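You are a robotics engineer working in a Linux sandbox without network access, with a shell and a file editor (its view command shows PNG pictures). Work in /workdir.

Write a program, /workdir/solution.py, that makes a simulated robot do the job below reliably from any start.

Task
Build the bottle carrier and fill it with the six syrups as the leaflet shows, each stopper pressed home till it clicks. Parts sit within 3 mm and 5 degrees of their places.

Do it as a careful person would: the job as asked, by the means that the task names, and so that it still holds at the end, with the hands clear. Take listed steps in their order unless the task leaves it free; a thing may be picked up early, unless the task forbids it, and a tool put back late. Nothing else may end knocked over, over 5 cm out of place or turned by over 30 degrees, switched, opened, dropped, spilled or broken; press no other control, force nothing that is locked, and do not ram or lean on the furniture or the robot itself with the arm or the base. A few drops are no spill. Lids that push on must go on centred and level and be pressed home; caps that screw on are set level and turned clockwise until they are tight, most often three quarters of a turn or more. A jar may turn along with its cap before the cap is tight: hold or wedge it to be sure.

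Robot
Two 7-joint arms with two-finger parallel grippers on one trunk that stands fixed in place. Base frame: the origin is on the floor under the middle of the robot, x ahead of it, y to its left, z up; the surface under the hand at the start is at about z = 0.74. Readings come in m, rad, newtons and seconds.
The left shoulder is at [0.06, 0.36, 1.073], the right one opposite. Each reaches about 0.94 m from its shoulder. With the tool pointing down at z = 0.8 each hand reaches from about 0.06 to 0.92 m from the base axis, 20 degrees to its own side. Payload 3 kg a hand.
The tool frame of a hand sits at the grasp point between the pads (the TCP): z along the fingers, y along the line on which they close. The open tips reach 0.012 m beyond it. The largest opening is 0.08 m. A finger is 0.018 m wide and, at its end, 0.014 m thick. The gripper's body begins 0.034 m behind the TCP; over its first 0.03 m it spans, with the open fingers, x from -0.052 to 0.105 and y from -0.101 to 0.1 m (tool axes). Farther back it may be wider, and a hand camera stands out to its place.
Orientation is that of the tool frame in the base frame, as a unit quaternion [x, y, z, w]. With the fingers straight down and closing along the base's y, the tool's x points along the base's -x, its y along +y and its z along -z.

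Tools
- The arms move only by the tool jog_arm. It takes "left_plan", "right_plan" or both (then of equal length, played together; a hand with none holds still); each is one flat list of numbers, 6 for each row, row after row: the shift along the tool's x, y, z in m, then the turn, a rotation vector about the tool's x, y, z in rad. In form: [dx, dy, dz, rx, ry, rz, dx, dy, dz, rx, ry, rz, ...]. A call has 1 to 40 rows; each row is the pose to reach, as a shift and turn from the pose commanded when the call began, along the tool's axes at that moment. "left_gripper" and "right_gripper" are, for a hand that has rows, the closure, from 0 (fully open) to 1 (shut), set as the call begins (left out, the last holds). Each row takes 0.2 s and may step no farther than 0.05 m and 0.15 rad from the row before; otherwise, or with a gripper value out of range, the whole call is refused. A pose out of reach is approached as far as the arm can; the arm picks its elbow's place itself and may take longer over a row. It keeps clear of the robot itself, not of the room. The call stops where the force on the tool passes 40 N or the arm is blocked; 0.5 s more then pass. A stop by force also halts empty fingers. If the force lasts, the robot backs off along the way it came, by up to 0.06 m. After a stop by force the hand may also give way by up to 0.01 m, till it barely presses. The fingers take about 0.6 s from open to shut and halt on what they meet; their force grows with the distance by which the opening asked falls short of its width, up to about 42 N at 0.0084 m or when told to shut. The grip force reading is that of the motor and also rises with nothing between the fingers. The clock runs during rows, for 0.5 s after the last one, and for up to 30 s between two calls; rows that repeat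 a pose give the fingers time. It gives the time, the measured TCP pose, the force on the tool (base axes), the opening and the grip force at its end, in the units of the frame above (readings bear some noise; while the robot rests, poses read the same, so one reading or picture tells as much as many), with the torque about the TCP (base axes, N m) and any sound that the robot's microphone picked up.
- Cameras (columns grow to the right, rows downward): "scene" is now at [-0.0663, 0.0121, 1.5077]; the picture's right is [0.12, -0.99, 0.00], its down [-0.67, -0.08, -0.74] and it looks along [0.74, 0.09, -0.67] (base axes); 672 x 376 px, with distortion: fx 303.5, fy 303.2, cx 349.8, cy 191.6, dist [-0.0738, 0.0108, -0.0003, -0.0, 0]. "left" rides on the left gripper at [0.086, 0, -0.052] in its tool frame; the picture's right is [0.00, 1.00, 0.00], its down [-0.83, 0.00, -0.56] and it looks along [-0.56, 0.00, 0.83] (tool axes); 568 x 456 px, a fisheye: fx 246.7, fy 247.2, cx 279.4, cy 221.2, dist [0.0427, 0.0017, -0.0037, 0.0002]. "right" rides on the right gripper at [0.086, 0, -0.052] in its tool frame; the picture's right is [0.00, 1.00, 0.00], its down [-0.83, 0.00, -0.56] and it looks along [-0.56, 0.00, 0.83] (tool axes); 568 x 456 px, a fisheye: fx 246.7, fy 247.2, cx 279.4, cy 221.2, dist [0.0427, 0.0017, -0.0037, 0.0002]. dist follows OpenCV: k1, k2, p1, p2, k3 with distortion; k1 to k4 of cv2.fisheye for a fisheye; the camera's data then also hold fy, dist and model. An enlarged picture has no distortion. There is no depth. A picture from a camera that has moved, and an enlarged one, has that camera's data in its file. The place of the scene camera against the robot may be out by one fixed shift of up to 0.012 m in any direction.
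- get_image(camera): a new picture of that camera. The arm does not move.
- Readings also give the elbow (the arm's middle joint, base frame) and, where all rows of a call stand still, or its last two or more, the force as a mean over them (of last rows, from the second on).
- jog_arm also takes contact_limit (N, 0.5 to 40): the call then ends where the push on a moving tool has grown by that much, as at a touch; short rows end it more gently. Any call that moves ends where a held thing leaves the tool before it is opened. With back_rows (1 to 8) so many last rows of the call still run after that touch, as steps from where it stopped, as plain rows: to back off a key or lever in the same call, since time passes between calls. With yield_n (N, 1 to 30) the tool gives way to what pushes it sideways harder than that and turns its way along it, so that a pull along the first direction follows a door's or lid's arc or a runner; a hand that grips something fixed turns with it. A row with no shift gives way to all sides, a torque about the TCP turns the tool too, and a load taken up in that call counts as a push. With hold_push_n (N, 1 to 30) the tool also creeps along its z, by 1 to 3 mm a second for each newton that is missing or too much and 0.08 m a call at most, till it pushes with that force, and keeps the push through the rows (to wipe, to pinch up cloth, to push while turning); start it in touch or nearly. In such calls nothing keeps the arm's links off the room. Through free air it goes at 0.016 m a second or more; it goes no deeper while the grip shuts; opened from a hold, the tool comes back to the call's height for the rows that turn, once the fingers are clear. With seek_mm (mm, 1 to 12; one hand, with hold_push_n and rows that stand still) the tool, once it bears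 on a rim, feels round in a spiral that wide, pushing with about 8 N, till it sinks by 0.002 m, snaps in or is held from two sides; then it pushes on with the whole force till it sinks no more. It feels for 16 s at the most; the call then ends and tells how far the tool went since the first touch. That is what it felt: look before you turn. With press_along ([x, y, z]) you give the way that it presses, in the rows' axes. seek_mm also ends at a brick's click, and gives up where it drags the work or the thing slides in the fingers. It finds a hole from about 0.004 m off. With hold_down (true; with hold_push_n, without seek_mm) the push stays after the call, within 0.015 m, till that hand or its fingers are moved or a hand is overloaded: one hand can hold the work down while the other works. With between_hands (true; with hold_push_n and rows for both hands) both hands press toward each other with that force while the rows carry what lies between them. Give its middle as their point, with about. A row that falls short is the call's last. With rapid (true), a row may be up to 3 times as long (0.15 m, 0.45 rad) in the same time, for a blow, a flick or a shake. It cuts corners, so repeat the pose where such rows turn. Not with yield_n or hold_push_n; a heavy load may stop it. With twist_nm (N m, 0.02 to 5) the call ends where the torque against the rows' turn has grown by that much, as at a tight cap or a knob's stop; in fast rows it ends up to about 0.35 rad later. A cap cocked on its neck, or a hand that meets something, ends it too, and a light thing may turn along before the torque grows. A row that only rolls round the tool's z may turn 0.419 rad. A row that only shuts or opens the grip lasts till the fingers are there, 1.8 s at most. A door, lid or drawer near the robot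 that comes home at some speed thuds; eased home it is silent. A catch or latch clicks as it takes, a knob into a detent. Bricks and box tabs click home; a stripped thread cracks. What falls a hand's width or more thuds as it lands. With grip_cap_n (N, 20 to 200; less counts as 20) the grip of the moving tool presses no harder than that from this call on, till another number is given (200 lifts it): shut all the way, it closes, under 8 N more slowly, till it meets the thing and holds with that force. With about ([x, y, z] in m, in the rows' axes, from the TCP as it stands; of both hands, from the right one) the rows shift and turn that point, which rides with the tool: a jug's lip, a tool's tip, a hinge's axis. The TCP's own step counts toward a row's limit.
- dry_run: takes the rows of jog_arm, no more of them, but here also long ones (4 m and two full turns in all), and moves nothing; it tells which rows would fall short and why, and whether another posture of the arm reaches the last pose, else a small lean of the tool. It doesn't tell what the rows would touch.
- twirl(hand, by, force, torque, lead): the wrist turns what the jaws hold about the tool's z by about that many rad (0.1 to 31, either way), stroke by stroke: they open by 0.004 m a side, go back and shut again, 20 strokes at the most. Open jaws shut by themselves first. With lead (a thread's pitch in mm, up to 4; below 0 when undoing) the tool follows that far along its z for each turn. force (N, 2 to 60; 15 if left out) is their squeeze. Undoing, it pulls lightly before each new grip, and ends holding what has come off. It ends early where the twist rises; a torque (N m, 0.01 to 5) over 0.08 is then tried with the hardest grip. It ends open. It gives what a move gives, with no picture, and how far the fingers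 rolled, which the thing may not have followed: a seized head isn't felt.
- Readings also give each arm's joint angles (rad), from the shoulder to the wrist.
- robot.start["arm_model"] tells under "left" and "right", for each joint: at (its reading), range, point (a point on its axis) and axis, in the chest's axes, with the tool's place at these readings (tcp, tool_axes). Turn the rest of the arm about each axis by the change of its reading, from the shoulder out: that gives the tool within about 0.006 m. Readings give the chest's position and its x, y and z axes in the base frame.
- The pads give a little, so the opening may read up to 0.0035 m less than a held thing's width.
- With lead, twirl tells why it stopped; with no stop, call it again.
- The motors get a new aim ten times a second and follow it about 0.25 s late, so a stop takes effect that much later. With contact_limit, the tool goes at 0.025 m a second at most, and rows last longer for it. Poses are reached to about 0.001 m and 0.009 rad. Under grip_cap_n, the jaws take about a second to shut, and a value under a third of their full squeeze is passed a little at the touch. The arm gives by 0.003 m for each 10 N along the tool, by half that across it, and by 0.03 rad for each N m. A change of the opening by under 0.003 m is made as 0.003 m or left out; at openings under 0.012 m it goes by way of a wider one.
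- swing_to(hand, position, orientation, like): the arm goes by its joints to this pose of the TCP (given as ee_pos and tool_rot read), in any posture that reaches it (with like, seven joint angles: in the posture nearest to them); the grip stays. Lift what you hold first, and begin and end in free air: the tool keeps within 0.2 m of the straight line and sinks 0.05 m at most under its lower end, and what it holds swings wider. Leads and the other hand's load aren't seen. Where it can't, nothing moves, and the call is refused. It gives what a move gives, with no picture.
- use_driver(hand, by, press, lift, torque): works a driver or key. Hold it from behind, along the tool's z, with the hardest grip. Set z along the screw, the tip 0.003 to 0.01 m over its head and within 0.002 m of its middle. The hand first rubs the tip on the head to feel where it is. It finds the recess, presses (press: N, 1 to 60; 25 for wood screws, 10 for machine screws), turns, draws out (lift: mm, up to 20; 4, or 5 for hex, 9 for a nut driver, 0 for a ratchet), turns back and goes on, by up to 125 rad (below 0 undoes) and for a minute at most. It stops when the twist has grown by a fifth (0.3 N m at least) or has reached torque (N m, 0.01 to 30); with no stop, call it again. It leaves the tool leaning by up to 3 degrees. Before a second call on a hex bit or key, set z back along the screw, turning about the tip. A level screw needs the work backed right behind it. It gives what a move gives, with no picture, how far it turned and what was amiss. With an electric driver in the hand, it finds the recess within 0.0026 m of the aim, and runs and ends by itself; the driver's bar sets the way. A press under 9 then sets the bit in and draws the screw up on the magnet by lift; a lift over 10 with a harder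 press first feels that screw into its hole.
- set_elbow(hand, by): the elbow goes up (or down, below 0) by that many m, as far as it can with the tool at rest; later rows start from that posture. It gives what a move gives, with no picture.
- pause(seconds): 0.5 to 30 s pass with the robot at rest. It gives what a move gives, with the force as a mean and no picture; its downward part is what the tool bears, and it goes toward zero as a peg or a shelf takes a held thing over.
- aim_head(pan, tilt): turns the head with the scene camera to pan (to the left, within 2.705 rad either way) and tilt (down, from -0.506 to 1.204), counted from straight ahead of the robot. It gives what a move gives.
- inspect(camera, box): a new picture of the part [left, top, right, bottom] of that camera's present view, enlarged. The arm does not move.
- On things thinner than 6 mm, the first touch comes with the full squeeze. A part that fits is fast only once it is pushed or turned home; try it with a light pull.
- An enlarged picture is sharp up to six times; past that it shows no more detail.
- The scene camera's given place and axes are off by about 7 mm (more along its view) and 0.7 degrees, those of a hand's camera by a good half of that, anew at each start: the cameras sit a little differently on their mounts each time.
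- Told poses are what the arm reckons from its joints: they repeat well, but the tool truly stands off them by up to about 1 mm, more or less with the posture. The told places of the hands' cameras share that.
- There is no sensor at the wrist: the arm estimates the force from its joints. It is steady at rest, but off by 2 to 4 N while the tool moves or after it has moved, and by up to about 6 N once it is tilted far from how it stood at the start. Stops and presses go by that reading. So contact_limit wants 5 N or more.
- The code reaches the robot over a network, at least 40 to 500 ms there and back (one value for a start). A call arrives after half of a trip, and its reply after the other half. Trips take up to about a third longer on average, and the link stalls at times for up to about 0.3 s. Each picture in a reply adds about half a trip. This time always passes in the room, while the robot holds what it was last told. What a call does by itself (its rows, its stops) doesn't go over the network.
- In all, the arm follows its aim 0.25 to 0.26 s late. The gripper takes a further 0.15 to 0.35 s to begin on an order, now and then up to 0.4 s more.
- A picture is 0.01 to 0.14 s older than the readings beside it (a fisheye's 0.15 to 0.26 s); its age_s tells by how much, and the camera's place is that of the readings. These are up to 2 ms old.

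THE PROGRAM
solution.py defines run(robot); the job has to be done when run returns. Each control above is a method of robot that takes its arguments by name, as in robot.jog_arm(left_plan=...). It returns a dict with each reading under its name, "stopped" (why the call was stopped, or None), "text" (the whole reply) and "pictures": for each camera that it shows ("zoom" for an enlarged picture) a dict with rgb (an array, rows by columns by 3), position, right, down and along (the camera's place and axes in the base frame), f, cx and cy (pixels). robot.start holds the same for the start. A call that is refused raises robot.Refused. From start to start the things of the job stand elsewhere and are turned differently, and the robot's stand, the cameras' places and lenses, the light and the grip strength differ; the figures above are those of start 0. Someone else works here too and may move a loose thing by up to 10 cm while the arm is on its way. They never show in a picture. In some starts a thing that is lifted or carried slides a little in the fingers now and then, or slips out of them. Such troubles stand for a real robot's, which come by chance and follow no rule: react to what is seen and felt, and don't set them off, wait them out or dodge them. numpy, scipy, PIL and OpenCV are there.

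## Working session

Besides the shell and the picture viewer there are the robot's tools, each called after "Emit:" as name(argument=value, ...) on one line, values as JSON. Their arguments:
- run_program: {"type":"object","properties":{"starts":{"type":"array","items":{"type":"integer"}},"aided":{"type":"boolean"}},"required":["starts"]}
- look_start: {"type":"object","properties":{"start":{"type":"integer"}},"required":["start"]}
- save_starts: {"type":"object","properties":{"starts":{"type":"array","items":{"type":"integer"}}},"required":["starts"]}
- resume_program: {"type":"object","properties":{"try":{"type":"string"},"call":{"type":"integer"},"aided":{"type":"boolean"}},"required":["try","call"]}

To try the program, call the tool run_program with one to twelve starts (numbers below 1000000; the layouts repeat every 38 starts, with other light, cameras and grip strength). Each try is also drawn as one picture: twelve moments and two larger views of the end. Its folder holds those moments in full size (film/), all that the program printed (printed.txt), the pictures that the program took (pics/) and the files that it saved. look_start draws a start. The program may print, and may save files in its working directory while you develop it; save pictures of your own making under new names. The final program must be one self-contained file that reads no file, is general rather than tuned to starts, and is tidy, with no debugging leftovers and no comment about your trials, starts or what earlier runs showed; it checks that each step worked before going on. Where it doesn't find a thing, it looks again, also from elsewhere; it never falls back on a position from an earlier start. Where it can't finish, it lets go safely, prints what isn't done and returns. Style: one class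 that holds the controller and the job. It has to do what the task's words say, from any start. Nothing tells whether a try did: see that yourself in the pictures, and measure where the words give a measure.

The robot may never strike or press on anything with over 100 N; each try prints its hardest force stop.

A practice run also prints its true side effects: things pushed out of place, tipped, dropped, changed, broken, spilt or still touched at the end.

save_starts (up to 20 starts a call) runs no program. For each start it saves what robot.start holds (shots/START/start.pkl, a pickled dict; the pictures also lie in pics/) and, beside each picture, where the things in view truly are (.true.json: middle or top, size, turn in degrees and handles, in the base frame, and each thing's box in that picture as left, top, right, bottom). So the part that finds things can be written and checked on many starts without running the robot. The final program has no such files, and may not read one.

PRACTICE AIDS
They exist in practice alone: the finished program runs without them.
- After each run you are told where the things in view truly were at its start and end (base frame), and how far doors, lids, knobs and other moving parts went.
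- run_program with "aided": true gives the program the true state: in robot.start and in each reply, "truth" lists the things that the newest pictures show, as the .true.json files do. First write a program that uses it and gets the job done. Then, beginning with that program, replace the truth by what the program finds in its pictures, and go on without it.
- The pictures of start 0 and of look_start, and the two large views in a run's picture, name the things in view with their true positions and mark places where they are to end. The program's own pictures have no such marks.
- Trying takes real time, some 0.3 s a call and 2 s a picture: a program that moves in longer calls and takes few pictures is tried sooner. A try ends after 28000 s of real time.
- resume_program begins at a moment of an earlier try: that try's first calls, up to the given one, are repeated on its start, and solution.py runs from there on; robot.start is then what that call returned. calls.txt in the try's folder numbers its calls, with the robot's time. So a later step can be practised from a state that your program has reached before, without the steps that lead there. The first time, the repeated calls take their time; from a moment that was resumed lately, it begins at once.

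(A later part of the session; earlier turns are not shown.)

```bash
cd /workdir && ls && wc -l src/*.py && cat src/a_geometry.py src/b_shapes.py
```

```text
__pycache__
build.sh
dev
pics
runs
shots
solution.py
src
start0
  209 src/a_geometry.py
  189 src/b_shapes.py
  148 src/c_vision.py
  193 src/d_search.py
  109 src/e_grasps.py
  265 src/f_robot.py
  381 src/g_handling.py
   74 src/h_job.py
 1568 total
"""Builds the bottle carrier as its leaflet shows and fills it with the six syrups.

Every part is found by matching its known outline to pictures of the hand cameras, which are
first calibrated on the fingers. Poses are 4 x 4 matrices in the base frame. The frame of a part
has its origin at the end that goes in first, and its z points back along the way in.
"""
from contextlib import suppress
from functools import cache
from itertools import product
from types import SimpleNamespace as Record

import cv2
import numpy as np
from scipy.spatial.transform import Rotation

MM = 0.001
PI = np.pi
TABLE = 0.74
OPENING = 0.08
SWIVEL = 0.75
X, Y, Z = np.eye(3)
HANDS = ("left", "right")
SIDE = {"left": 1, "right": -1}
OTHER = {"left": "right", "right": "left"}
inv, norm = np.linalg.inv, np.linalg.norm


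# ---------------------------------------------------------------------------------- geometry

def pose(place=(0, 0, 0), rotvec=(0, 0, 0)):
    matrix = np.eye(4)
    matrix[:3, :3] = cv2.Rodrigues(np.array(rotvec, float))[0]
    matrix[:3, 3] = place
    return matrix


def shift(x=0.0, y=0.0, z=0.0):
    return pose((x, y, z))


def turn(axis, angle):
    return pose(rotvec=np.multiply(axis, angle))


def axes(place, z, x):
    """The pose at place whose z axis is z and whose x axis lies as near to x as it can."""
    z = unit(np.asarray(z, float))
    y = unit(np.cross(z, x))
    matrix = pose(place)
    matrix[:3, :3] = np.column_stack([np.cross(y, z), y, z])
    return matrix


def unit(vectors):
    return vectors / np.maximum(norm(vectors, axis=-1, keepdims=True), 1e-12)


def apply(matrix, points):
    return np.asarray(points) @ matrix[:3, :3].T + matrix[:3, 3]


def rotvec_of(matrix):
    return Rotation.from_matrix(matrix[:3, :3]).as_rotvec()


def heading_of(matrix):
    return np.arctan2(matrix[1, 0], matrix[0, 0])


def box_corners(low, high):
    return np.stack(np.meshgrid(*zip(low, high)), -1).reshape(-1, 3)


def raised(matrix, height):
    """The same pose, lifted to at least that height."""
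    return shift(z=max(0.0, height - matrix[2, 3])) @ matrix


def tool_pose(coords):
    """Tool pose from place, lean (a level rotation vector) and twist about the upright."""
    return pose(coords[:3], (*coords[3:5], 0)) @ turn(Z, coords[5]) @ turn(Y, PI)


def tool_coords(hand, tool):
    """Inverse of tool_pose. The twist is unwrapped so as to lie in the range of the wrist."""
    lean = unit(np.cross(-Z, tool[:3, 2])) * np.arccos(np.clip(-tool[2, 2], -1, 1))
    twist = heading_of(pose(rotvec=-lean) @ tool @ turn(Y, PI))
    middle = middle_twist(hand, tool)
    return np.r_[tool[:3, 3], lean[:2], middle + (twist - middle + PI) % (2 * PI) - PI]


def path_between(hand, start, end, step, turn_step=0.11):
    """Tool poses in equal steps after start up to end, with the wrist kept inside its range."""
    first, last = tool_coords(hand, start), tool_coords(hand, end)
    if norm(rotvec_of(inv(start) @ end)) < 0.5:
        last[5] = first[5] + (last[5] - first[5] + PI) % (2 * PI) - PI
    change = last - first
    count = np.ceil(max(norm(change[:3]) / step, (norm(change[3:5]) + abs(change[5])) / turn_step, 1))
    return [tool_pose(first + change * (i + 1) / count) for i in range(int(count))]


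def shoulder_of(hand):
    return np.array([0.06, 0.36 * SIDE[hand], 1.073])


def wrist_offset(hand, tool):
    return apply(tool, (0, 0, -0.207)) - shoulder_of(hand)


def middle_twist(hand, tool):
    offset = wrist_offset(hand, tool)
    return np.arctan2(offset[1], offset[0]) - SIDE[hand] * PI / 4


def stretch(hand, tool):
    """Distance from shoulder to wrist at this pose; the straight arm measures 0.719 m."""
    offset = wrist_offset(hand, tool)
    along = offset @ tool[:3, 2]
    return np.hypot(np.sqrt(offset @ offset - along ** 2) - 0.088, along)


def arm_posture(hand, tool, swivel=SWIVEL):
    """Place of the elbow and pose of the wrist, with the elbow swung outward from the top by swivel."""
    upper_arm, forearm = 0.3266, 0.3927
    offset = back = -wrist_offset(hand, tool)
    for _ in range(4):
        wrist = 0.088 * axes(offset, tool[:3, 2], back)[:3, 0] - offset
        along = min(upper_arm, (upper_arm ** 2 - forearm ** 2 + wrist @ wrist) / (2 * norm(wrist)))
        out = (axes(wrist, wrist, Z) @ turn(Z, -SIDE[hand] * swivel))[:3, 0]
        elbow = along * unit(wrist) + np.sqrt(upper_arm ** 2 - along ** 2) * out
        back = elbow + 0.1 * out - wrist
    inward = np.cross(back, tool[:3, 2]) * SIDE[hand]
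    return shoulder_of(hand) + elbow, axes(shoulder_of(hand) + wrist, inward, -back)


# ------------------------------------------------------------------------------------ solids
# A set of solids is a pair of arrays: the inverse of each one's pose, and its three half sizes
# with a flag that makes a cylinder about z of the box.

def block(xs, ys, zs):
    low, high = np.sort([xs, ys, zs], axis=1).T * MM
    return pose(-(low + high) / 2)[None], np.r_[(high - low) / 2, 0][None]


def cylinder(radius, zs):
    frames, sizes = block((-radius, radius), (-radius, radius), zs)
    return frames, sizes + (0, 0, 0, 1)


def union(*solids):
    return tuple(np.concatenate(arrays) for arrays in zip(*solids))


def placed(solids, matrix):
    return solids[0] @ inv(matrix), solids[1]


def local_points(solids, points):
    return points @ solids[0][:, :3, :3].transpose(0, 2, 1) + solids[0][:, None, :3, 3]


def distance_to(solids, points):
    """Signed distance of each point from the nearest solid."""
    local, sizes = local_points(solids, points), solids[1][:, None]
    outside = np.abs(local) - sizes[..., :3]
    radial = norm(local[..., :2], axis=2) - sizes[..., 0]
    is_round = sizes[..., 3] > 0
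    outside[..., 0] = np.where(is_round, radial, outside[..., 0])
    outside[..., 1] = np.where(is_round, -1.0, outside[..., 1])
    return (norm(np.maximum(outside, 0), axis=2) + np.minimum(outside.max(2), 0)).min(0)


def clearance(solids, points, horizon=0.05):
    """Least distance between the points and the solids, counted up to the horizon."""
    middles = inv(solids[0])[:, :3, 3]
    reach = (np.abs(solids[0][:, :3, :3]) * solids[1][:, :3, None]).sum(1) + horizon
    near = ((middles - reach < points.max(0)) & (middles + reach > points.min(0))).all(1)
    return min(horizon, distance_to([array[near] for array in solids], points).min()) if near.any() else horizon


def hidden_by(solids, points, eye):
    """Which points have a solid between them and the eye."""
    start = local_points(solids, points)
    ray = local_points(solids, eye[None]) - start
    ray[np.abs(ray) < 1e-9] = 1e-9
    half = solids[1][:, None, :3] - 0.4 * MM
    near, far = (-np.sign(ray) * half - start) / ray, (np.sign(ray) * half - start) / ray
    square = (ray[..., :2] ** 2).sum(2)
    closest = -(start[..., :2] * ray[..., :2]).sum(2) / square
    inside = closest ** 2 - ((start[..., :2] ** 2).sum(2) - half[..., 0] ** 2) / square
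    chord = np.sign(inside) * np.sqrt(np.abs(inside))
    is_round = solids[1][:, None, 3] > 0
    near = np.maximum(near[..., 2], np.where(is_round, closest - chord, near[..., :2].max(2)))
    far = np.minimum(far[..., 2], np.where(is_round, closest + chord, far[..., :2].min(2)))
    return ((far > np.maximum(near, 0)) & (near < 1)).any(0)


def surface_points(solids, spacing=15 * MM):
    points = []
    for frame, size in zip(*solids):
        steps = [np.linspace(-1, 1, int(np.ceil(2 * half / spacing)) + 1) for half in size[:3]]
        grid = np.stack(np.meshgrid(*steps), -1).reshape(-1, 3)
        grid = grid[np.abs(grid).max(1) == 1]
        if size[3]:
            grid[:, :2] = unit(grid[:, :2]) * np.abs(grid[:, :2]).max(1, keepdims=True)
        points.append(apply(inv(frame), grid * size[:3]))
    return np.vstack(points)


# ------------------------------------------------------------------------------------ shapes
# Edges are arrays of samples, each with a point, a tangent and the normals of its two faces.
# Sizes are given in mm.

def line(start, end, first, second, spacing=4.0):
    start, end = np.array(start, float), np.array(end, float)
    count = max(1, round(norm(end - start) / spacing))
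    points = start + np.outer((np.arange(count) + 0.5) / count, end - start)
    return np.array([[p * MM, unit(end - start), first, second] for p in points], float)


def circle(radius, z, first, second, count=32):
    """A round edge about the z axis; first and second are normals as (outward, along z)."""
    angles = (np.arange(count) + 0.5) * 2 * PI / count
    out = np.column_stack([np.cos(angles), np.sin(angles), 0 * angles])
    return np.stack([(out * radius + Z * z) * MM, np.cross(Z, out),
                     out * first[0] + Z * first[1], out * second[0] + Z * second[1]], 1)


def moved(edges, matrix):
    result = edges @ matrix[:3, :3].T
    result[:, 0] += matrix[:3, 3]
    return result


def prism(section, ys, ends=True, spacing=4.0):
    """Edges of a section, given anticlockwise in x and z, that is drawn out along y."""
    corners = np.array([(x, 0, z) for x, z in section], float)
    following = np.roll(corners, -1, 0)
    normals = unit(np.cross(Y, following - corners))
    edges = []
    for i, (corner, after, normal) in enumerate(zip(corners, following, normals)):
        if normals[i - 1] @ (after - corner) < 0:
            edges.append(line(corner + Y * ys[0], corner + Y * ys[1], normals[i - 1], normal,
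                              min(spacing, (ys[1] - ys[0]) / 3)))
        for y, face in zip(ys, (-Y, Y)) if ends else ():
            edges.append(line(corner + Y * y, after + Y * y, face, normal, spacing))
    return np.vstack(edges)


def rims(profile):
    """The convex round edges of a solid whose profile is a list of (radius, z)."""
    steps = unit(np.diff(profile, axis=0))
    normals = steps[:, ::-1] * (1, -1)
    return np.vstack([circle(*profile[i], normals[i - 1], normals[i])
                      for i in range(1, len(steps)) if normals[i - 1] @ steps[i] < 0])


def limbs(profile, eye):
    """The edges at which the sides of a round solid turn away from the eye."""
    edges, eye = [np.empty((0, 4, 3))], eye / MM
    toward, distance = np.arctan2(eye[1], eye[0]), np.hypot(eye[0], eye[1])
    for (r0, z0), (r1, z1) in zip(profile, profile[1:]):
        if z1 - z0 < 2:
            continue
        cosine = (r0 + (r1 - r0) / (z1 - z0) * (eye[2] - z0)) / max(distance, 1e-9)
        for sign in (-1, 1) if abs(cosine) < 1 else ():
            angle = toward + sign * np.arccos(cosine)
            out = np.array([np.cos(angle), np.sin(angle), 0])
            start, end = out * r0 + Z * z0, out * r1 + Z * z1
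            sight = unit(eye - start)
            edges.append(line(start, end, sight, -sight, np.clip((z1 - z0) / 12, 1.2, 5)))
    return np.vstack(edges)


def shape(solids, edges=None, profile=None, creases=True):
    edges = rims(profile) if edges is None else edges
    low, high = np.sort(edges[:, 0], axis=0)[[0, -1]]
    frame, size = max(zip(*solids), key=lambda solid: solid[1][:3].prod())
    core = np.random.default_rng(0).uniform(-1, 1, (40, 3)) * np.where(size[:3] > 0.03, 0.93, 0.55) * size[:3]
    return Record(solids=solids, edges=edges, profile=profile, creases=creases, corners=box_corners(low, high),
                  middle=(low + high) / 2, points=surface_points(solids, 12 * MM), core=apply(inv(frame), core))


def crate_shape():
    def wall(x0, x1, bevel):
        return [(x0, 0), (x1, 0), (x1, 60 - bevel), (x1 - bevel, 60), (x0 + bevel, 60), (x0, 60 - bevel)]

    def above(edges, height):
        return edges[edges[:, 0, 2] > height * MM]

    side = moved(prism(wall(61, 69, 1.2), (-116, 116), False), turn(Z, PI / 2))
    half = np.vstack([
        side[(side[:, 0, 2] > 0.05) | (side[:, 0, 1] > 0.065)],
        above(prism(wall(93.4, 97.4, 1.2), (-59, 59), False), 50),
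        above(moved(prism(wall(25.4, 60, 1.2), (-109, -99), False, 2), turn(Z, PI / 2)), 50),
        above(moved(prism(wall(-60, -25.4, 1.2), (-109, -99), False, 2), turn(Z, PI / 2)), 50),
        line((110.2, -24, 60), (110.2, 24, 60), -X, Z, 3),
        line((118, -60, 60), (118, 60, 60), X, Z, 3), line((118, -67, 0), (118, 67, 0), X, -Z),
        line((118, 69, 2), (118, 69, 57), X, Y), line((118, -69, 2), (118, -69, 57), X, -Y),
        moved(circle(4.5, 118, (0, 1), (0, -1), 20), pose(Z * 0.038, Y * PI / 2))])
    solids = union(block((-118, 118), (61, 69), (0, 59)), block((93.4, 97.4), (-61, 61), (0, 59)),
                   block((110.2, 118), (-61, 61), (0, 60)), block((97, 111), (25.4, 61), (0, 59)),
                   block((97, 111), (-25.4, -61), (0, 59)))
    return shape(union(solids, placed(solids, turn(Z, PI)), block((-118, 118), (-69, 69), (0, 8))),
                 np.vstack([half, moved(half, turn(Z, PI))]), creases=False)


def divider_shape(half, top_slots, bottom_slots):
    bottom = [(x + dx, z) for x in bottom_slots for dx, z in
              ((-5.4, 0), (-3.4, 2), (-3.4, 36), (3.4, 36), (3.4, 2), (5.4, 0))]
    top = [(x + dx, z) for x in top_slots for dx, z in
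           ((5.4, 72), (3.4, 70), (3.4, 36), (-3.4, 36), (-3.4, 70), (-5.4, 72))]
    section = [(-half, 0), *bottom, (half, 0), (half, 58), (half - 4, 68), (half - 14, 72), *top,
               (14 - half, 72), (4 - half, 68), (-half, 58)]
    solids = union(block((-half, half), (-3, 3), (0, 58)), block((10 - half, half - 10), (-3, 3), (0, 70.5)))
    return shape(solids, prism(section, (-3, 3)))


def post_shape():
    edges = [prism([(-6, 0), (6, 0), (6, 240), (-6, 240)], (-25, 25), spacing=5.0)]
    for radius, height, count in ((4.7, 30, 20), (8.7, 218, 32)):
        for sign in (-1, 1):
            hole = circle(radius, 6, (0, 1), (-1, 0), count)
            edges.append(moved(hole, shift(z=height * MM) @ turn(Y, sign * PI / 2)))
    return shape(block((-6, 6), (-25, 25), (0, 240)), np.vstack(edges))


def bottle_shape():
    profile = [(0, 0), (24, 0), (27, 4), (27, 98), (23, 114), (13, 129), (13, 165), (0, 165)]
    edges = np.vstack([circle(13, 165, (0, 1), (1, 0), 48), circle(10.3, 165, (0, 1), (-1, 0), 32),
                       circle(27, 4, (1, 0), (0.8, -0.6))])
    return shape(union(cylinder(27, (0, 105)), cylinder(20, (105, 122)), cylinder(13, (122, 164))), edges, profile)


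def tray_shape():
    outline = [(-170, 0), (170, 0), (170, 12), (-170, 12)]
    edges = np.vstack([prism(outline, (-125, 125), False, 8),
                       moved(prism([(x * 145 / 170, z) for x, z in outline], (-150, 150), False, 8), turn(Z, PI / 2))])
    rim = union(block((-170, 170), (141, 145), (0, 12)), block((166, 170), (-145, 145), (0, 12)))
    solids = union(rim, placed(rim, turn(Z, PI)), block((-170, 170), (-145, 145), (0, 4)))
    return shape(solids, edges[edges[:, 0, 2] > 0], creases=True)


def finger_shape(gap):
    """The edges of both fingers that their camera sees, in the tool frame."""
    corners = np.array([
        (7.93, -0.21, 9.76), (7.98, 9.75, 9.91), (8.74, 9.4, -5.9), (8.71, -0.21, -5.82), (-8.73, 0, -5.85),
        (-8.81, 7.87, -6), (8.58, 8.22, -6.32), (9.91, 17.52, -22.47), (8.26, 14.4, 9.67), (8.13, 14.6, -6.19),
        (8.45, 15.74, -6.09), (9.96, 25.41, -22.76), (10.01, 25.39, -30.06), (-9.47, 8.46, -6.75),
        (-10.68, 16.17, -20.06)]) + Y * gap / 2 / MM
    pairs = ((0, 1), (1, 2), (2, 3), (4, 5), (1, 8), (8, 9), (10, 11), (11, 12), (6, 7), (13, 14))
    edges = np.vstack([line(0.88 * corners[a] + 0.12 * corners[b], 0.12 * corners[a] + 0.88 * corners[b], X, -X, 0.9)
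                       for a, b in pairs])
    return shape(block((0, 0), (0, 0), (90, 90)), np.vstack([edges, edges * (1, -1, 1)]))


def finger_solids(gap):
    inner = gap / 2 / MM
    finger = union(block((-9, 9), (inner, inner + 14.6), (-6, 12)),
                   block((-10, 10), (inner + 8, inner + 21), (-15, -6)),
                   block((-10.5, 10.5), (inner + 11, inner + 26), (-35, -15)))
    return union(finger, placed(finger, turn(Z, PI)))


def finger_points(gap):
    finger = ONE_FINGER + Y * gap / 2
    return np.vstack([finger, -finger * (1, 1, -1)])


def forearm_points(hand, tool):
    return apply(arm_posture(hand, tool)[1], FOREARM_POINTS)


ONE_FINGER = surface_points(tuple(array[:3] for array in finger_solids(0)), 6 * MM)
TABLE_TOP = block((400, 1400), (-1000, 1000), (600, TABLE / MM))
HAND_BODY = union(block((-21, 21), (-101, 101), (-105, -35)), block((-52, -21), (-22, 22), (-90, -45)))
CAMERA_BODY = union(placed(block((-15, 15), (-17, 17), (-12, 14)), pose((0.088, 0, -0.055), Y * -0.6)),
                    block((20, 80), (-8, 8), (-105, -60)))
WRIST = union(cylinder(48, (-160, -105)), cylinder(85, (-290, -160)))
HAND_POINTS = np.vstack([surface_points(union(HAND_BODY, CAMERA_BODY), 12 * MM), surface_points(WRIST, 25 * MM)])
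FOREARM_POINTS = surface_points(union(cylinder(56, (-45, 125)), block((-200, 0), (-40, 40), (40, 125))), 22 * MM)
CAMERA_MOUNT = axes((0.086, 0, -0.052), (-0.5622, 0, 0.8271), Y)

SHAPES = {
    "crate": crate_shape(),
    "tray": tray_shape(),
    "long divider": divider_shape(92.5, (32, -32), ()),
    "short divider": divider_shape(60.5, (), (0,)),
    "post": post_shape(),
    "rod": shape(cylinder(7.6, (0.5, 249.5)), profile=[(0, 0), (6, 0), (8, 2), (8, 248), (6, 250), (0, 250)]),
    "bottle": bottle_shape(),
    "stopper": shape(union(cylinder(8.6, (1, 15)), cylinder(13.4, (15.5, 28.5))), profile=[
        (0, 0), (7.5, 0), (9, 2), (9, 15), (12.7, 15), (14, 16.3), (14, 27.7), (12.7, 29), (0, 29)]),
    "peg": shape(union(cylinder(3.6, (1, 20)), cylinder(8.4, (20.5, 47.5))), profile=[
        (0, 0), (2.5, 0), (4, 3), (4, 20), (7.5, 20), (9, 21.5), (9, 46.5), (7.5, 48), (0, 48)]),
}
```

```bash
cd /workdir && cat src/c_vision.py src/d_search.py
```

```text
# ------------------------------------------------------------------------------------ vision

BINS = 8


def project(view, points):
    local = apply(inv(view.camera), points)
    return view.f * local[..., :2] / np.maximum(local[..., 2:], 1e-3) + view.centre


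def sample(image, pixels):
    pixels = pixels.astype(np.float32)
    return cv2.remap(image, pixels[..., 0], pixels[..., 1], cv2.INTER_LINEAR, borderMode=cv2.BORDER_REPLICATE)


def direction_bins(normals):
    return np.round(np.arctan2(normals[..., 1], normals[..., 0]) * BINS / PI).astype(int) % BINS


def gradients(image):
    """Slopes across and down in the most telling colour, and a mask for each edge direction."""
    across, down = (cv2.Sobel(image, cv2.CV_32F, *order) for order in ((1, 0), (0, 1)))
    best = (across ** 2 + down ** 2).argmax(2)[..., None]
    across, down = (np.take_along_axis(slope, best, 2)[..., 0] for slope in (across, down))
    angle = np.arctan2(down, across) * BINS / PI % BINS
    return across, down, [np.abs(np.abs(angle - i) - BINS / 2) > BINS / 2 - 0.9 for i in range(BINS)]


def edge_distances(image, least):
    """For each direction, how far every pixel is from an edge of that direction."""
    across, down, masks = gradients(image)
    edges = cv2.Canny((8 * across).astype(np.int16), (8 * down).astype(np.int16),
                      32 * least, 56 * least, L2gradient=True) > 0
    return np.array([cv2.distanceTransform((~(edges & mask)).astype(np.uint8), cv2.DIST_L2, 3) for mask in masks])


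def make_view(picture, camera, hands, gains=1.0):
    """An enlarged picture with its camera's pose; hands are the solids that may block the sight."""
    image = cv2.GaussianBlur((picture["rgb"] * gains).astype(np.float32), (0, 0), 0.9)
    grain = np.percentile(np.abs(image[2:] - image[:-2]).max(2), 35)
    least = max(2.2, 3.0 * grain)
    return Record(image=image, camera=camera, f=picture["f"], hands=hands, least=least,
                  centre=np.array([picture["cx"], picture["cy"]]), distances=edge_distances(image, least))


def fisheye_box(lens, camera, points, margin):
    """The box in the picture of a hand camera that holds the points."""
    local = apply(inv(camera), points)
    angle = np.minimum(np.arctan2(norm(local[:, :2], axis=1), local[:, 2]), 0.95)
    radius = angle * np.polyval([*lens["dist"][::-1], 1], angle ** 2)
    pixels = lens["f"] * radius[:, None] * unit(local[:, :2]) + (lens["cx"], lens["cy"])
    size = np.array(lens["rgb"].shape[1::-1])
    low = np.clip(pixels.min(0) - margin, 0, size - 40)
    return [int(value) for value in (*low, *np.clip(pixels.max(0) + margin, low + 40, size))]


def visible_edges(model, where, view, others):
    """Points of the model's edges that the view shows, their pixels, and the edges' normals there."""
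    eye = apply(inv(where), view.camera[:3, 3])
    edges = model.edges if model.profile is None else np.vstack([model.edges, limbs(model.profile, eye)])
    facing = (edges[:, 2:] * unit(eye - edges[:, :1])).sum(2)
    edges = moved(edges[(facing.max(1) > 0.02) & (model.creases | (facing.min(1) < 0.02))], where)
    pixels = project(view, edges[:, 0])
    along = project(view, edges[:, 0] + edges[:, 1] * MM) - pixels
    scale = view.f * MM / norm(edges[:, 0] - view.camera[:3, 3], axis=1)
    keep = (pixels > 4).all(1) & (pixels < np.array(view.image.shape[1::-1]) - 5).all(1)
    keep &= norm(along, axis=1) > 0.15 * scale
    keep &= ~hidden_by(union(placed(model.solids, where), view.hands, *others), edges[:, 0], view.camera[:3, 3])
    return edges[keep, 0], pixels[keep], unit(along[keep])[:, ::-1] * (1, -1)


def pixel_slopes(view, points, pivot):
    """How the pixels of points move with a shift along, and a turn about, each axis of pivot."""
    arms = points - pivot[:3, 3]
    motions = [np.broadcast_to(axis, arms.shape) for axis in pivot[:3, :3].T]
    motions += [np.cross(axis, arms) for axis in pivot[:3, :3].T]
    return (project(view, points + 1e-5 * np.array(motions)) - project(view, points)).transpose(1, 2, 0) / 1e-5


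def nearest_edges(view, pixels, normals, reach):
    """Offset along each normal of the best edge within reach pixels, and that edge's strength."""
    steps = np.arange(-reach - 1.5, reach + 1.6, 0.5)
    track = pixels[:, None] + steps[:, None] * normals[:, None]
    sideways = (normals[:, ::-1] * (1, -1))[:, None]
    colours = sum(sample(view.image, track + k * sideways) for k in (-1.5, 0, 1.5)) / 3
    slope = norm(colours[:, 4:] - colours[:, :-4], axis=2)
    before, at, after, steps = slope[:, :-2], slope[:, 1:-1], slope[:, 2:], steps[3:-3]
    peaks = np.where((at >= before) & (at > after), at, 0)
    best = np.arange(len(pixels)), (np.sqrt(peaks) * np.exp(-0.7 * (steps / reach) ** 2)).argmax(1)
    bend = np.minimum(before[best] - 2 * at[best] + after[best], -1e-6)
    return steps[best[1]] + np.clip(0.25 * (before[best] - after[best]) / bend, -0.25, 0.25), peaks[best]


def coarse_step(sights, pivot, spread):
    """Annealed random search for the motion that lays the most model edges on picture edges."""
    slopes = [pixel_slopes(view, points, pivot) * spread for view, points, _, _ in sights]
    across = np.vstack([np.einsum("nij,ni->nj", slope, sight[3]) for slope, sight in zip(slopes, sights)])
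    information = across.T @ across / len(across)
    random = np.random.default_rng(0)
    trials = random.normal(size=(1200, 6)) * random.uniform(0.3, 1.3, (1200, 1))
    trials[0] = 0
    for width in np.geomspace(max(2.5, 0.25 * np.sqrt(np.trace(information))), 1.5, 6):
        score = -0.004 * len(across) * (trials ** 2).sum(1)
        for (view, _, pixels, normals), slope in zip(sights, slopes):
            spots = (pixels + 0.5 + (trials @ slope.reshape(-1, 6).T).reshape(len(trials), -1, 2)).astype(int)
            spots = np.clip(spots, 0, np.array(view.image.shape[1::-1]) - 1)
            gaps = view.distances[direction_bins(normals), spots[..., 1], spots[..., 0]]
            score += (1 / (1 + (gaps / width) ** 2)).sum(1)
        best = trials[np.argsort(-score)[:25]]
        scatter = np.linalg.cholesky(inv(information / width ** 2 + 1.5 * np.eye(6)))
        noise = random.normal(size=(500, 6)) @ scatter.T * random.uniform(0.1, 0.8, (500, 1))
        trials = np.vstack([best, np.repeat(best, 20, 0) + noise])
    return best[0] * spread


def fit(model, guess, views, spread, pivot=None, others=(), search=True):
    """Pose of the model that suits the views, and the share of its visible edges that was found.

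    spread tells how far the guess may be out along and about the axes of pivot, which is by
    default a level frame at the middle of the model.
    """
    pivot = pose(apply(guess, model.middle)) if pivot is None else pivot
    spread, motion, where, share = np.array(spread, float), np.zeros(6), guess, 0.0
    for reach in ((None,) if search else ()) + (4, 3, 2, 2):
        sights = [(view, *visible_edges(model, where, view, others)) for view in views]
        sights = [sight for sight in sights if len(sight[1])]
        if sum(len(sight[1]) for sight in sights) < 12:
            return where, 0.0
        if reach is None:
            motion = coarse_step(sights, pivot, spread)
        else:
            frame = pivot @ pose(motion[:3])
            slopes = np.vstack([np.einsum("nij,ni->nj", pixel_slopes(view, points, frame), normals)
                                for view, points, _, normals in sights]) * spread
            offsets, strengths = np.hstack([np.array(nearest_edges(view, pixels, normals, reach)) / [[1], [view.least]]
                                            for view, _, pixels, normals in sights])
            trust = np.clip((strengths - 1) / 3, 0, 1) * min(1.0, 60 / len(offsets)) / 0.5 ** 2
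            step = np.zeros(6)
            for _ in range(4):
                weights = trust / (1 + ((offsets - slopes @ step) / (0.35 * reach)) ** 2) ** 2
                step = np.linalg.solve(slopes.T * weights @ slopes + np.eye(6),
                                       slopes.T * weights @ offsets - motion / spread)
            motion = motion + step * spread
            share = np.mean((np.abs(offsets - slopes @ step) < 1.2) & (strengths > 1.3))
        where = pivot @ pose(motion[:3], motion[3:]) @ inv(pivot) @ guess
    return where, share


# ------------------------------------------------------------------------------------ search

CELL, LAYER, BORDER, OUTLINE = 1.5 * MM, 4 * MM, 150, 64
GRID = np.stack(np.meshgrid(np.arange(0.5, 1.02, CELL), np.arange(-0.66, 0.74, CELL)), -1)
WOOD = (190, 148, 88)
# Ranges of hue (degrees), saturation and brightness after the white balance.
COLOURS = {
    "teal": ((95, 210), (0.08, 1), (0, 9)), "grey": ((-60, 300), (0, 0.36), (0, 9)),
    "light wood": ((28, 52), (0.28, 0.75), (0.15, 9)), "dark wood": ((8, 31), (0.3, 0.85), (0, 0.72)),
    "raspberry": ((-30, 25), (0.45, 1), (0, 9)), "quince": ((28, 52), (0.55, 1), (0, 9)),
    "mint": ((55, 130), (0.3, 1), (0, 9)),
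}
SYRUPS = ("mint", "quince", "raspberry")


def standing(height, sweep):
    return [(shift(z=TABLE + height * MM), sweep)]


def lying(kind, heights, sweep, tilt=(0, 0, 0)):
    return [(pose((0, 0, TABLE + height * MM), tilt) @ turn(Y, PI / 2) @ pose(-SHAPES[kind].middle), sweep)
            for height in heights]


def sort(count, colours, rests, lean):
    return Record(count=count, colours=colours, rests=rests, lean=lean)


# How many there are of each kind, their colours, the ways in which they rest with the angle
# through which each has to be tried, and how far they may lean from those.
KINDS = {
    "crate": sort(1, ["teal"], standing(0, PI), 0.0015),
    "tray": sort(2, ["grey"], standing(-2, PI), 0.002),
    "long divider": sort(1, ["light wood"], standing(4, PI), 0.03),
    "short divider": sort(2, ["light wood"], standing(4, PI), 0.03),
    "post": sort(2, ["light wood"], lying("post", (7, 22), PI) + lying("post", (18,), 2 * PI, X * 0.28)
                 + lying("post", (18,), 2 * PI, Y * 0.08), 0.12),
    "rod": sort(1, ["dark wood"], lying("rod", (10, 24), PI), 0.03),
    "bottle": sort(6, SYRUPS, standing(4, 0), 0.005),
    "stopper": sort(6, ["dark wood"], standing(4, 0), 0.03),
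    "peg": sort(2, ["dark wood"], lying("peg", (11, 21), 2 * PI), 0.04),
}


def white_balance(views):
    """Gains that give the table's wood a standard colour."""
    colours = np.vstack([view.image[::4, ::4].reshape(-1, 3) for view in views])
    red, green, blue = (colours + 1).T
    wood = colours[(blue < 0.85 * green) & (green < 1.1 * red) & (green > 0.6 * red)]
    return WOOD / np.median(wood, axis=0)


def colour_masks(image):
    tones = cv2.cvtColor(image / 255, cv2.COLOR_RGB2HSV)
    tones[..., 0] -= 360 * (tones[..., 0] > 300)
    return {name: cv2.inRange(tones, *np.transpose(ranges).astype(float)) > 0 for name, ranges in COLOURS.items()}


def colour_of(kind, where, views, others):
    """The colour of its kind that the part shows most, and on what share of what is in sight."""
    points, pixels = apply(where, SHAPES[kind].core), [np.zeros((1, 3), np.float32)]
    for view in views:
        spots = project(view, points)
        seen = ((spots > 0) & (spots < view.image.shape[1::-1])).all(1)
        seen &= ~hidden_by(union(view.hands, *others), points, view.camera[:3, 3])
        pixels.append(sample(view.image, spots[None])[0, seen])
    masks = colour_masks(np.vstack(pixels)[None])
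    return max(((name, masks[name].mean()) for name in KINDS[kind].colours), key=lambda item: item[1])


def evidence(views, height):
    """How strongly the views show edges of each direction, then each colour, in a level plane."""
    total = np.zeros((BINS + len(COLOURS), *GRID.shape[:2]), np.float32)
    weights = np.full(GRID.shape[:2], 0.3, np.float32)
    for view in views:
        aside = GRID[:, :1, 1] - view.camera[1, 3]
        rows = slice(*np.flatnonzero(np.abs(aside) < 0.75 * (view.camera[2, 3] - height) + 0.05)[[0, -1]])
        pixels = project(view, np.dstack([GRID[rows], np.full(GRID[rows].shape[:2], height)]))
        inside = ((pixels > 3) & (pixels < np.array(view.image.shape[1::-1]) - 4)).all(2)
        weight = (inside / (1 + (aside[rows] / 0.2) ** 2)).astype(np.float32)
        image = sample(view.image, pixels)
        across, down, masks = gradients(image)
        contrast = (across ** 2 + down ** 2) / (cv2.blur(image[..., 1], (9, 9)) + 40) ** 2
        edges = [cv2.dilate(contrast / (contrast + 0.08) * mask, np.ones((3, 3))) for mask in masks]
        total[:, rows] += weight * np.array([*edges, *colour_masks(image).values()])
        weights[rows] += weight
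    return np.pad((255 * total / weights).astype(np.uint8), ((0, 0), (BORDER, BORDER), (BORDER, BORDER)))


def outline(model, rest):
    """Points and level normals of the edges that a resting model shows from straight above."""
    above = Record(camera=axes((0, 0, 4), -Z, X), f=3200, centre=np.array([500, 500]),
                   image=np.empty((1000, 1000, 0)), hands=TABLE_TOP)
    points, _, normals = visible_edges(model, rest, above, ())
    chosen = np.linspace(0, len(points) - 1, OUTLINE).astype(int)
    return points[chosen], normals[chosen] * (1, -1)


def likely_poses(kind, layer, count):
    """The poses on the table at which the views suit a part of that kind most, best first."""
    model, size, poses = SHAPES[kind], GRID.shape[:2], []
    best, choice = np.zeros(size, np.uint16), np.zeros(size, np.uint16)
    colours = [BINS + list(COLOURS).index(name) for name in KINDS[kind].colours]
    for rest, sweep in KINDS[kind].rests:
        points, normals = outline(model, rest)
        core = apply(rest, model.core[:OUTLINE // 3])
        paint = layer(round(core[:, 2].mean() / LAYER))[colours].max(0)
        layers = [layer(round(z / LAYER)) for z in points[:, 2]]
        steps = max(1, int(sweep * norm(points[:, :2], axis=1).max() / 0.0045))
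        for spin in (turn(Z, sweep * i / steps) for i in range(steps)):
            maps = [edges[i] for edges, i in zip(layers, direction_bins(normals @ spin[:2, :2].T))] + [paint] * len(core)
            score = np.zeros(size, np.uint16)
            for found, (x, y, _) in zip(maps, np.round(apply(spin, [*points, *core]) / CELL).astype(int) + BORDER):
                score += found[y:y + size[0], x:x + size[1]]
            choice[score > best] = len(poses)
            best = np.maximum(best, score)
            poses.append(spin @ rest)
    peaks = np.argwhere(best >= np.maximum(cv2.dilate(best, np.ones((11, 11))), 0.3 * 255 * OUTLINE))
    peaks = sorted(map(tuple, peaks), key=best.__getitem__, reverse=True)[:count]
    return [(best[peak] / 255 / 85, shift(*GRID[peak]) @ poses[choice[peak]]) for peak in peaks]


def end_for_end(kind):
    return pose(2 * SHAPES[kind].middle, X * PI)


def solids_of(parts):
    return [placed(SHAPES[part.kind].solids, part.pose) for part in parts]


def middle_of(part):
    return apply(part.pose, SHAPES[part.kind].middle)


def corners_of(part):
    return apply(part.pose, SHAPES[part.kind].corners)


def surroundings(part):
    """The room in which a loose part may be by now, if someone has moved it."""
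    corners = corners_of(part) / MM
    return block(*np.transpose([corners.min(0) - (100, 100, 0), corners.max(0) + (100, 100, 0)]))


def overlap(part, other):
    if (part.kind == "tray") != (other.kind == "tray"):
        return False
    inset = apply(part.pose, SHAPES[part.kind].points)
    inset += 0.1 * (middle_of(part) - inset)
    return np.mean(distance_to(solids_of([other])[0], inset) < 0.5 * MM) > 0.12


def measure(kind, guess, views, others, play):
    """The part that suits the views best near the guess, with a score of at most 1."""
    model, lean = SHAPES[kind], KINDS[kind].lean
    spin = play / norm(model.corners[0] - model.middle) * (KINDS[kind].rests[0][1] > 0)
    where, share = fit(model, guess, views, (play, play, 0.001 + lean / 20, lean, lean, spin + 1e-4), others=others)
    where = shift(z=max(0.0, TABLE - apply(where, model.points)[:, 2].min())) @ where
    colour, coloured = colour_of(kind, where, views, others)
    return Record(kind=kind, pose=where, colour=colour, share=share, score=share * min(1.0, coloured / 0.8))


def views_of(views, where):
    return [view for view in views if abs(view.camera[1, 3] - where[1, 3]) < 0.36]


def find_parts(views, known, former, doubts):
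    """The parts that the views show besides the known ones.

    They are sought all over the table and where the former ones were. What looks like one of the
    doubts is taken only if there is nothing better.
    """
    def rank(part):
        return sum(doubt.kind == part.kind and overlap(part, doubt) for doubt in doubts) - part.match * part.score ** 0.5

    layer, parts = cache(lambda level: evidence(views, level * LAYER)), list(known)
    for kind, about in KINDS.items():
        missing = about.count - sum(part.kind == kind for part in parts)
        if not missing:
            continue
        others, found = solids_of(part for part in parts if part.kind != "tray"), []
        guesses = [(part.match, part.pose) for part in former if part.kind == kind]
        for match, guess in guesses + likely_poses(kind, layer, 2 * missing + 6):
            for variant in (np.eye(4), end_for_end(kind))[:1 + (kind == "post")]:
                found.append(measure(kind, guess @ variant, views_of(views, guess), others, 3 * MM))
                found[-1].match = match
        for part in sorted(found, key=rank):
            if missing and part.match * part.score ** 0.5 > 0.42 and not any(overlap(part, other) for other in parts):
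                parts.append(part)
                missing -= 1
    return parts[len(known):]
```

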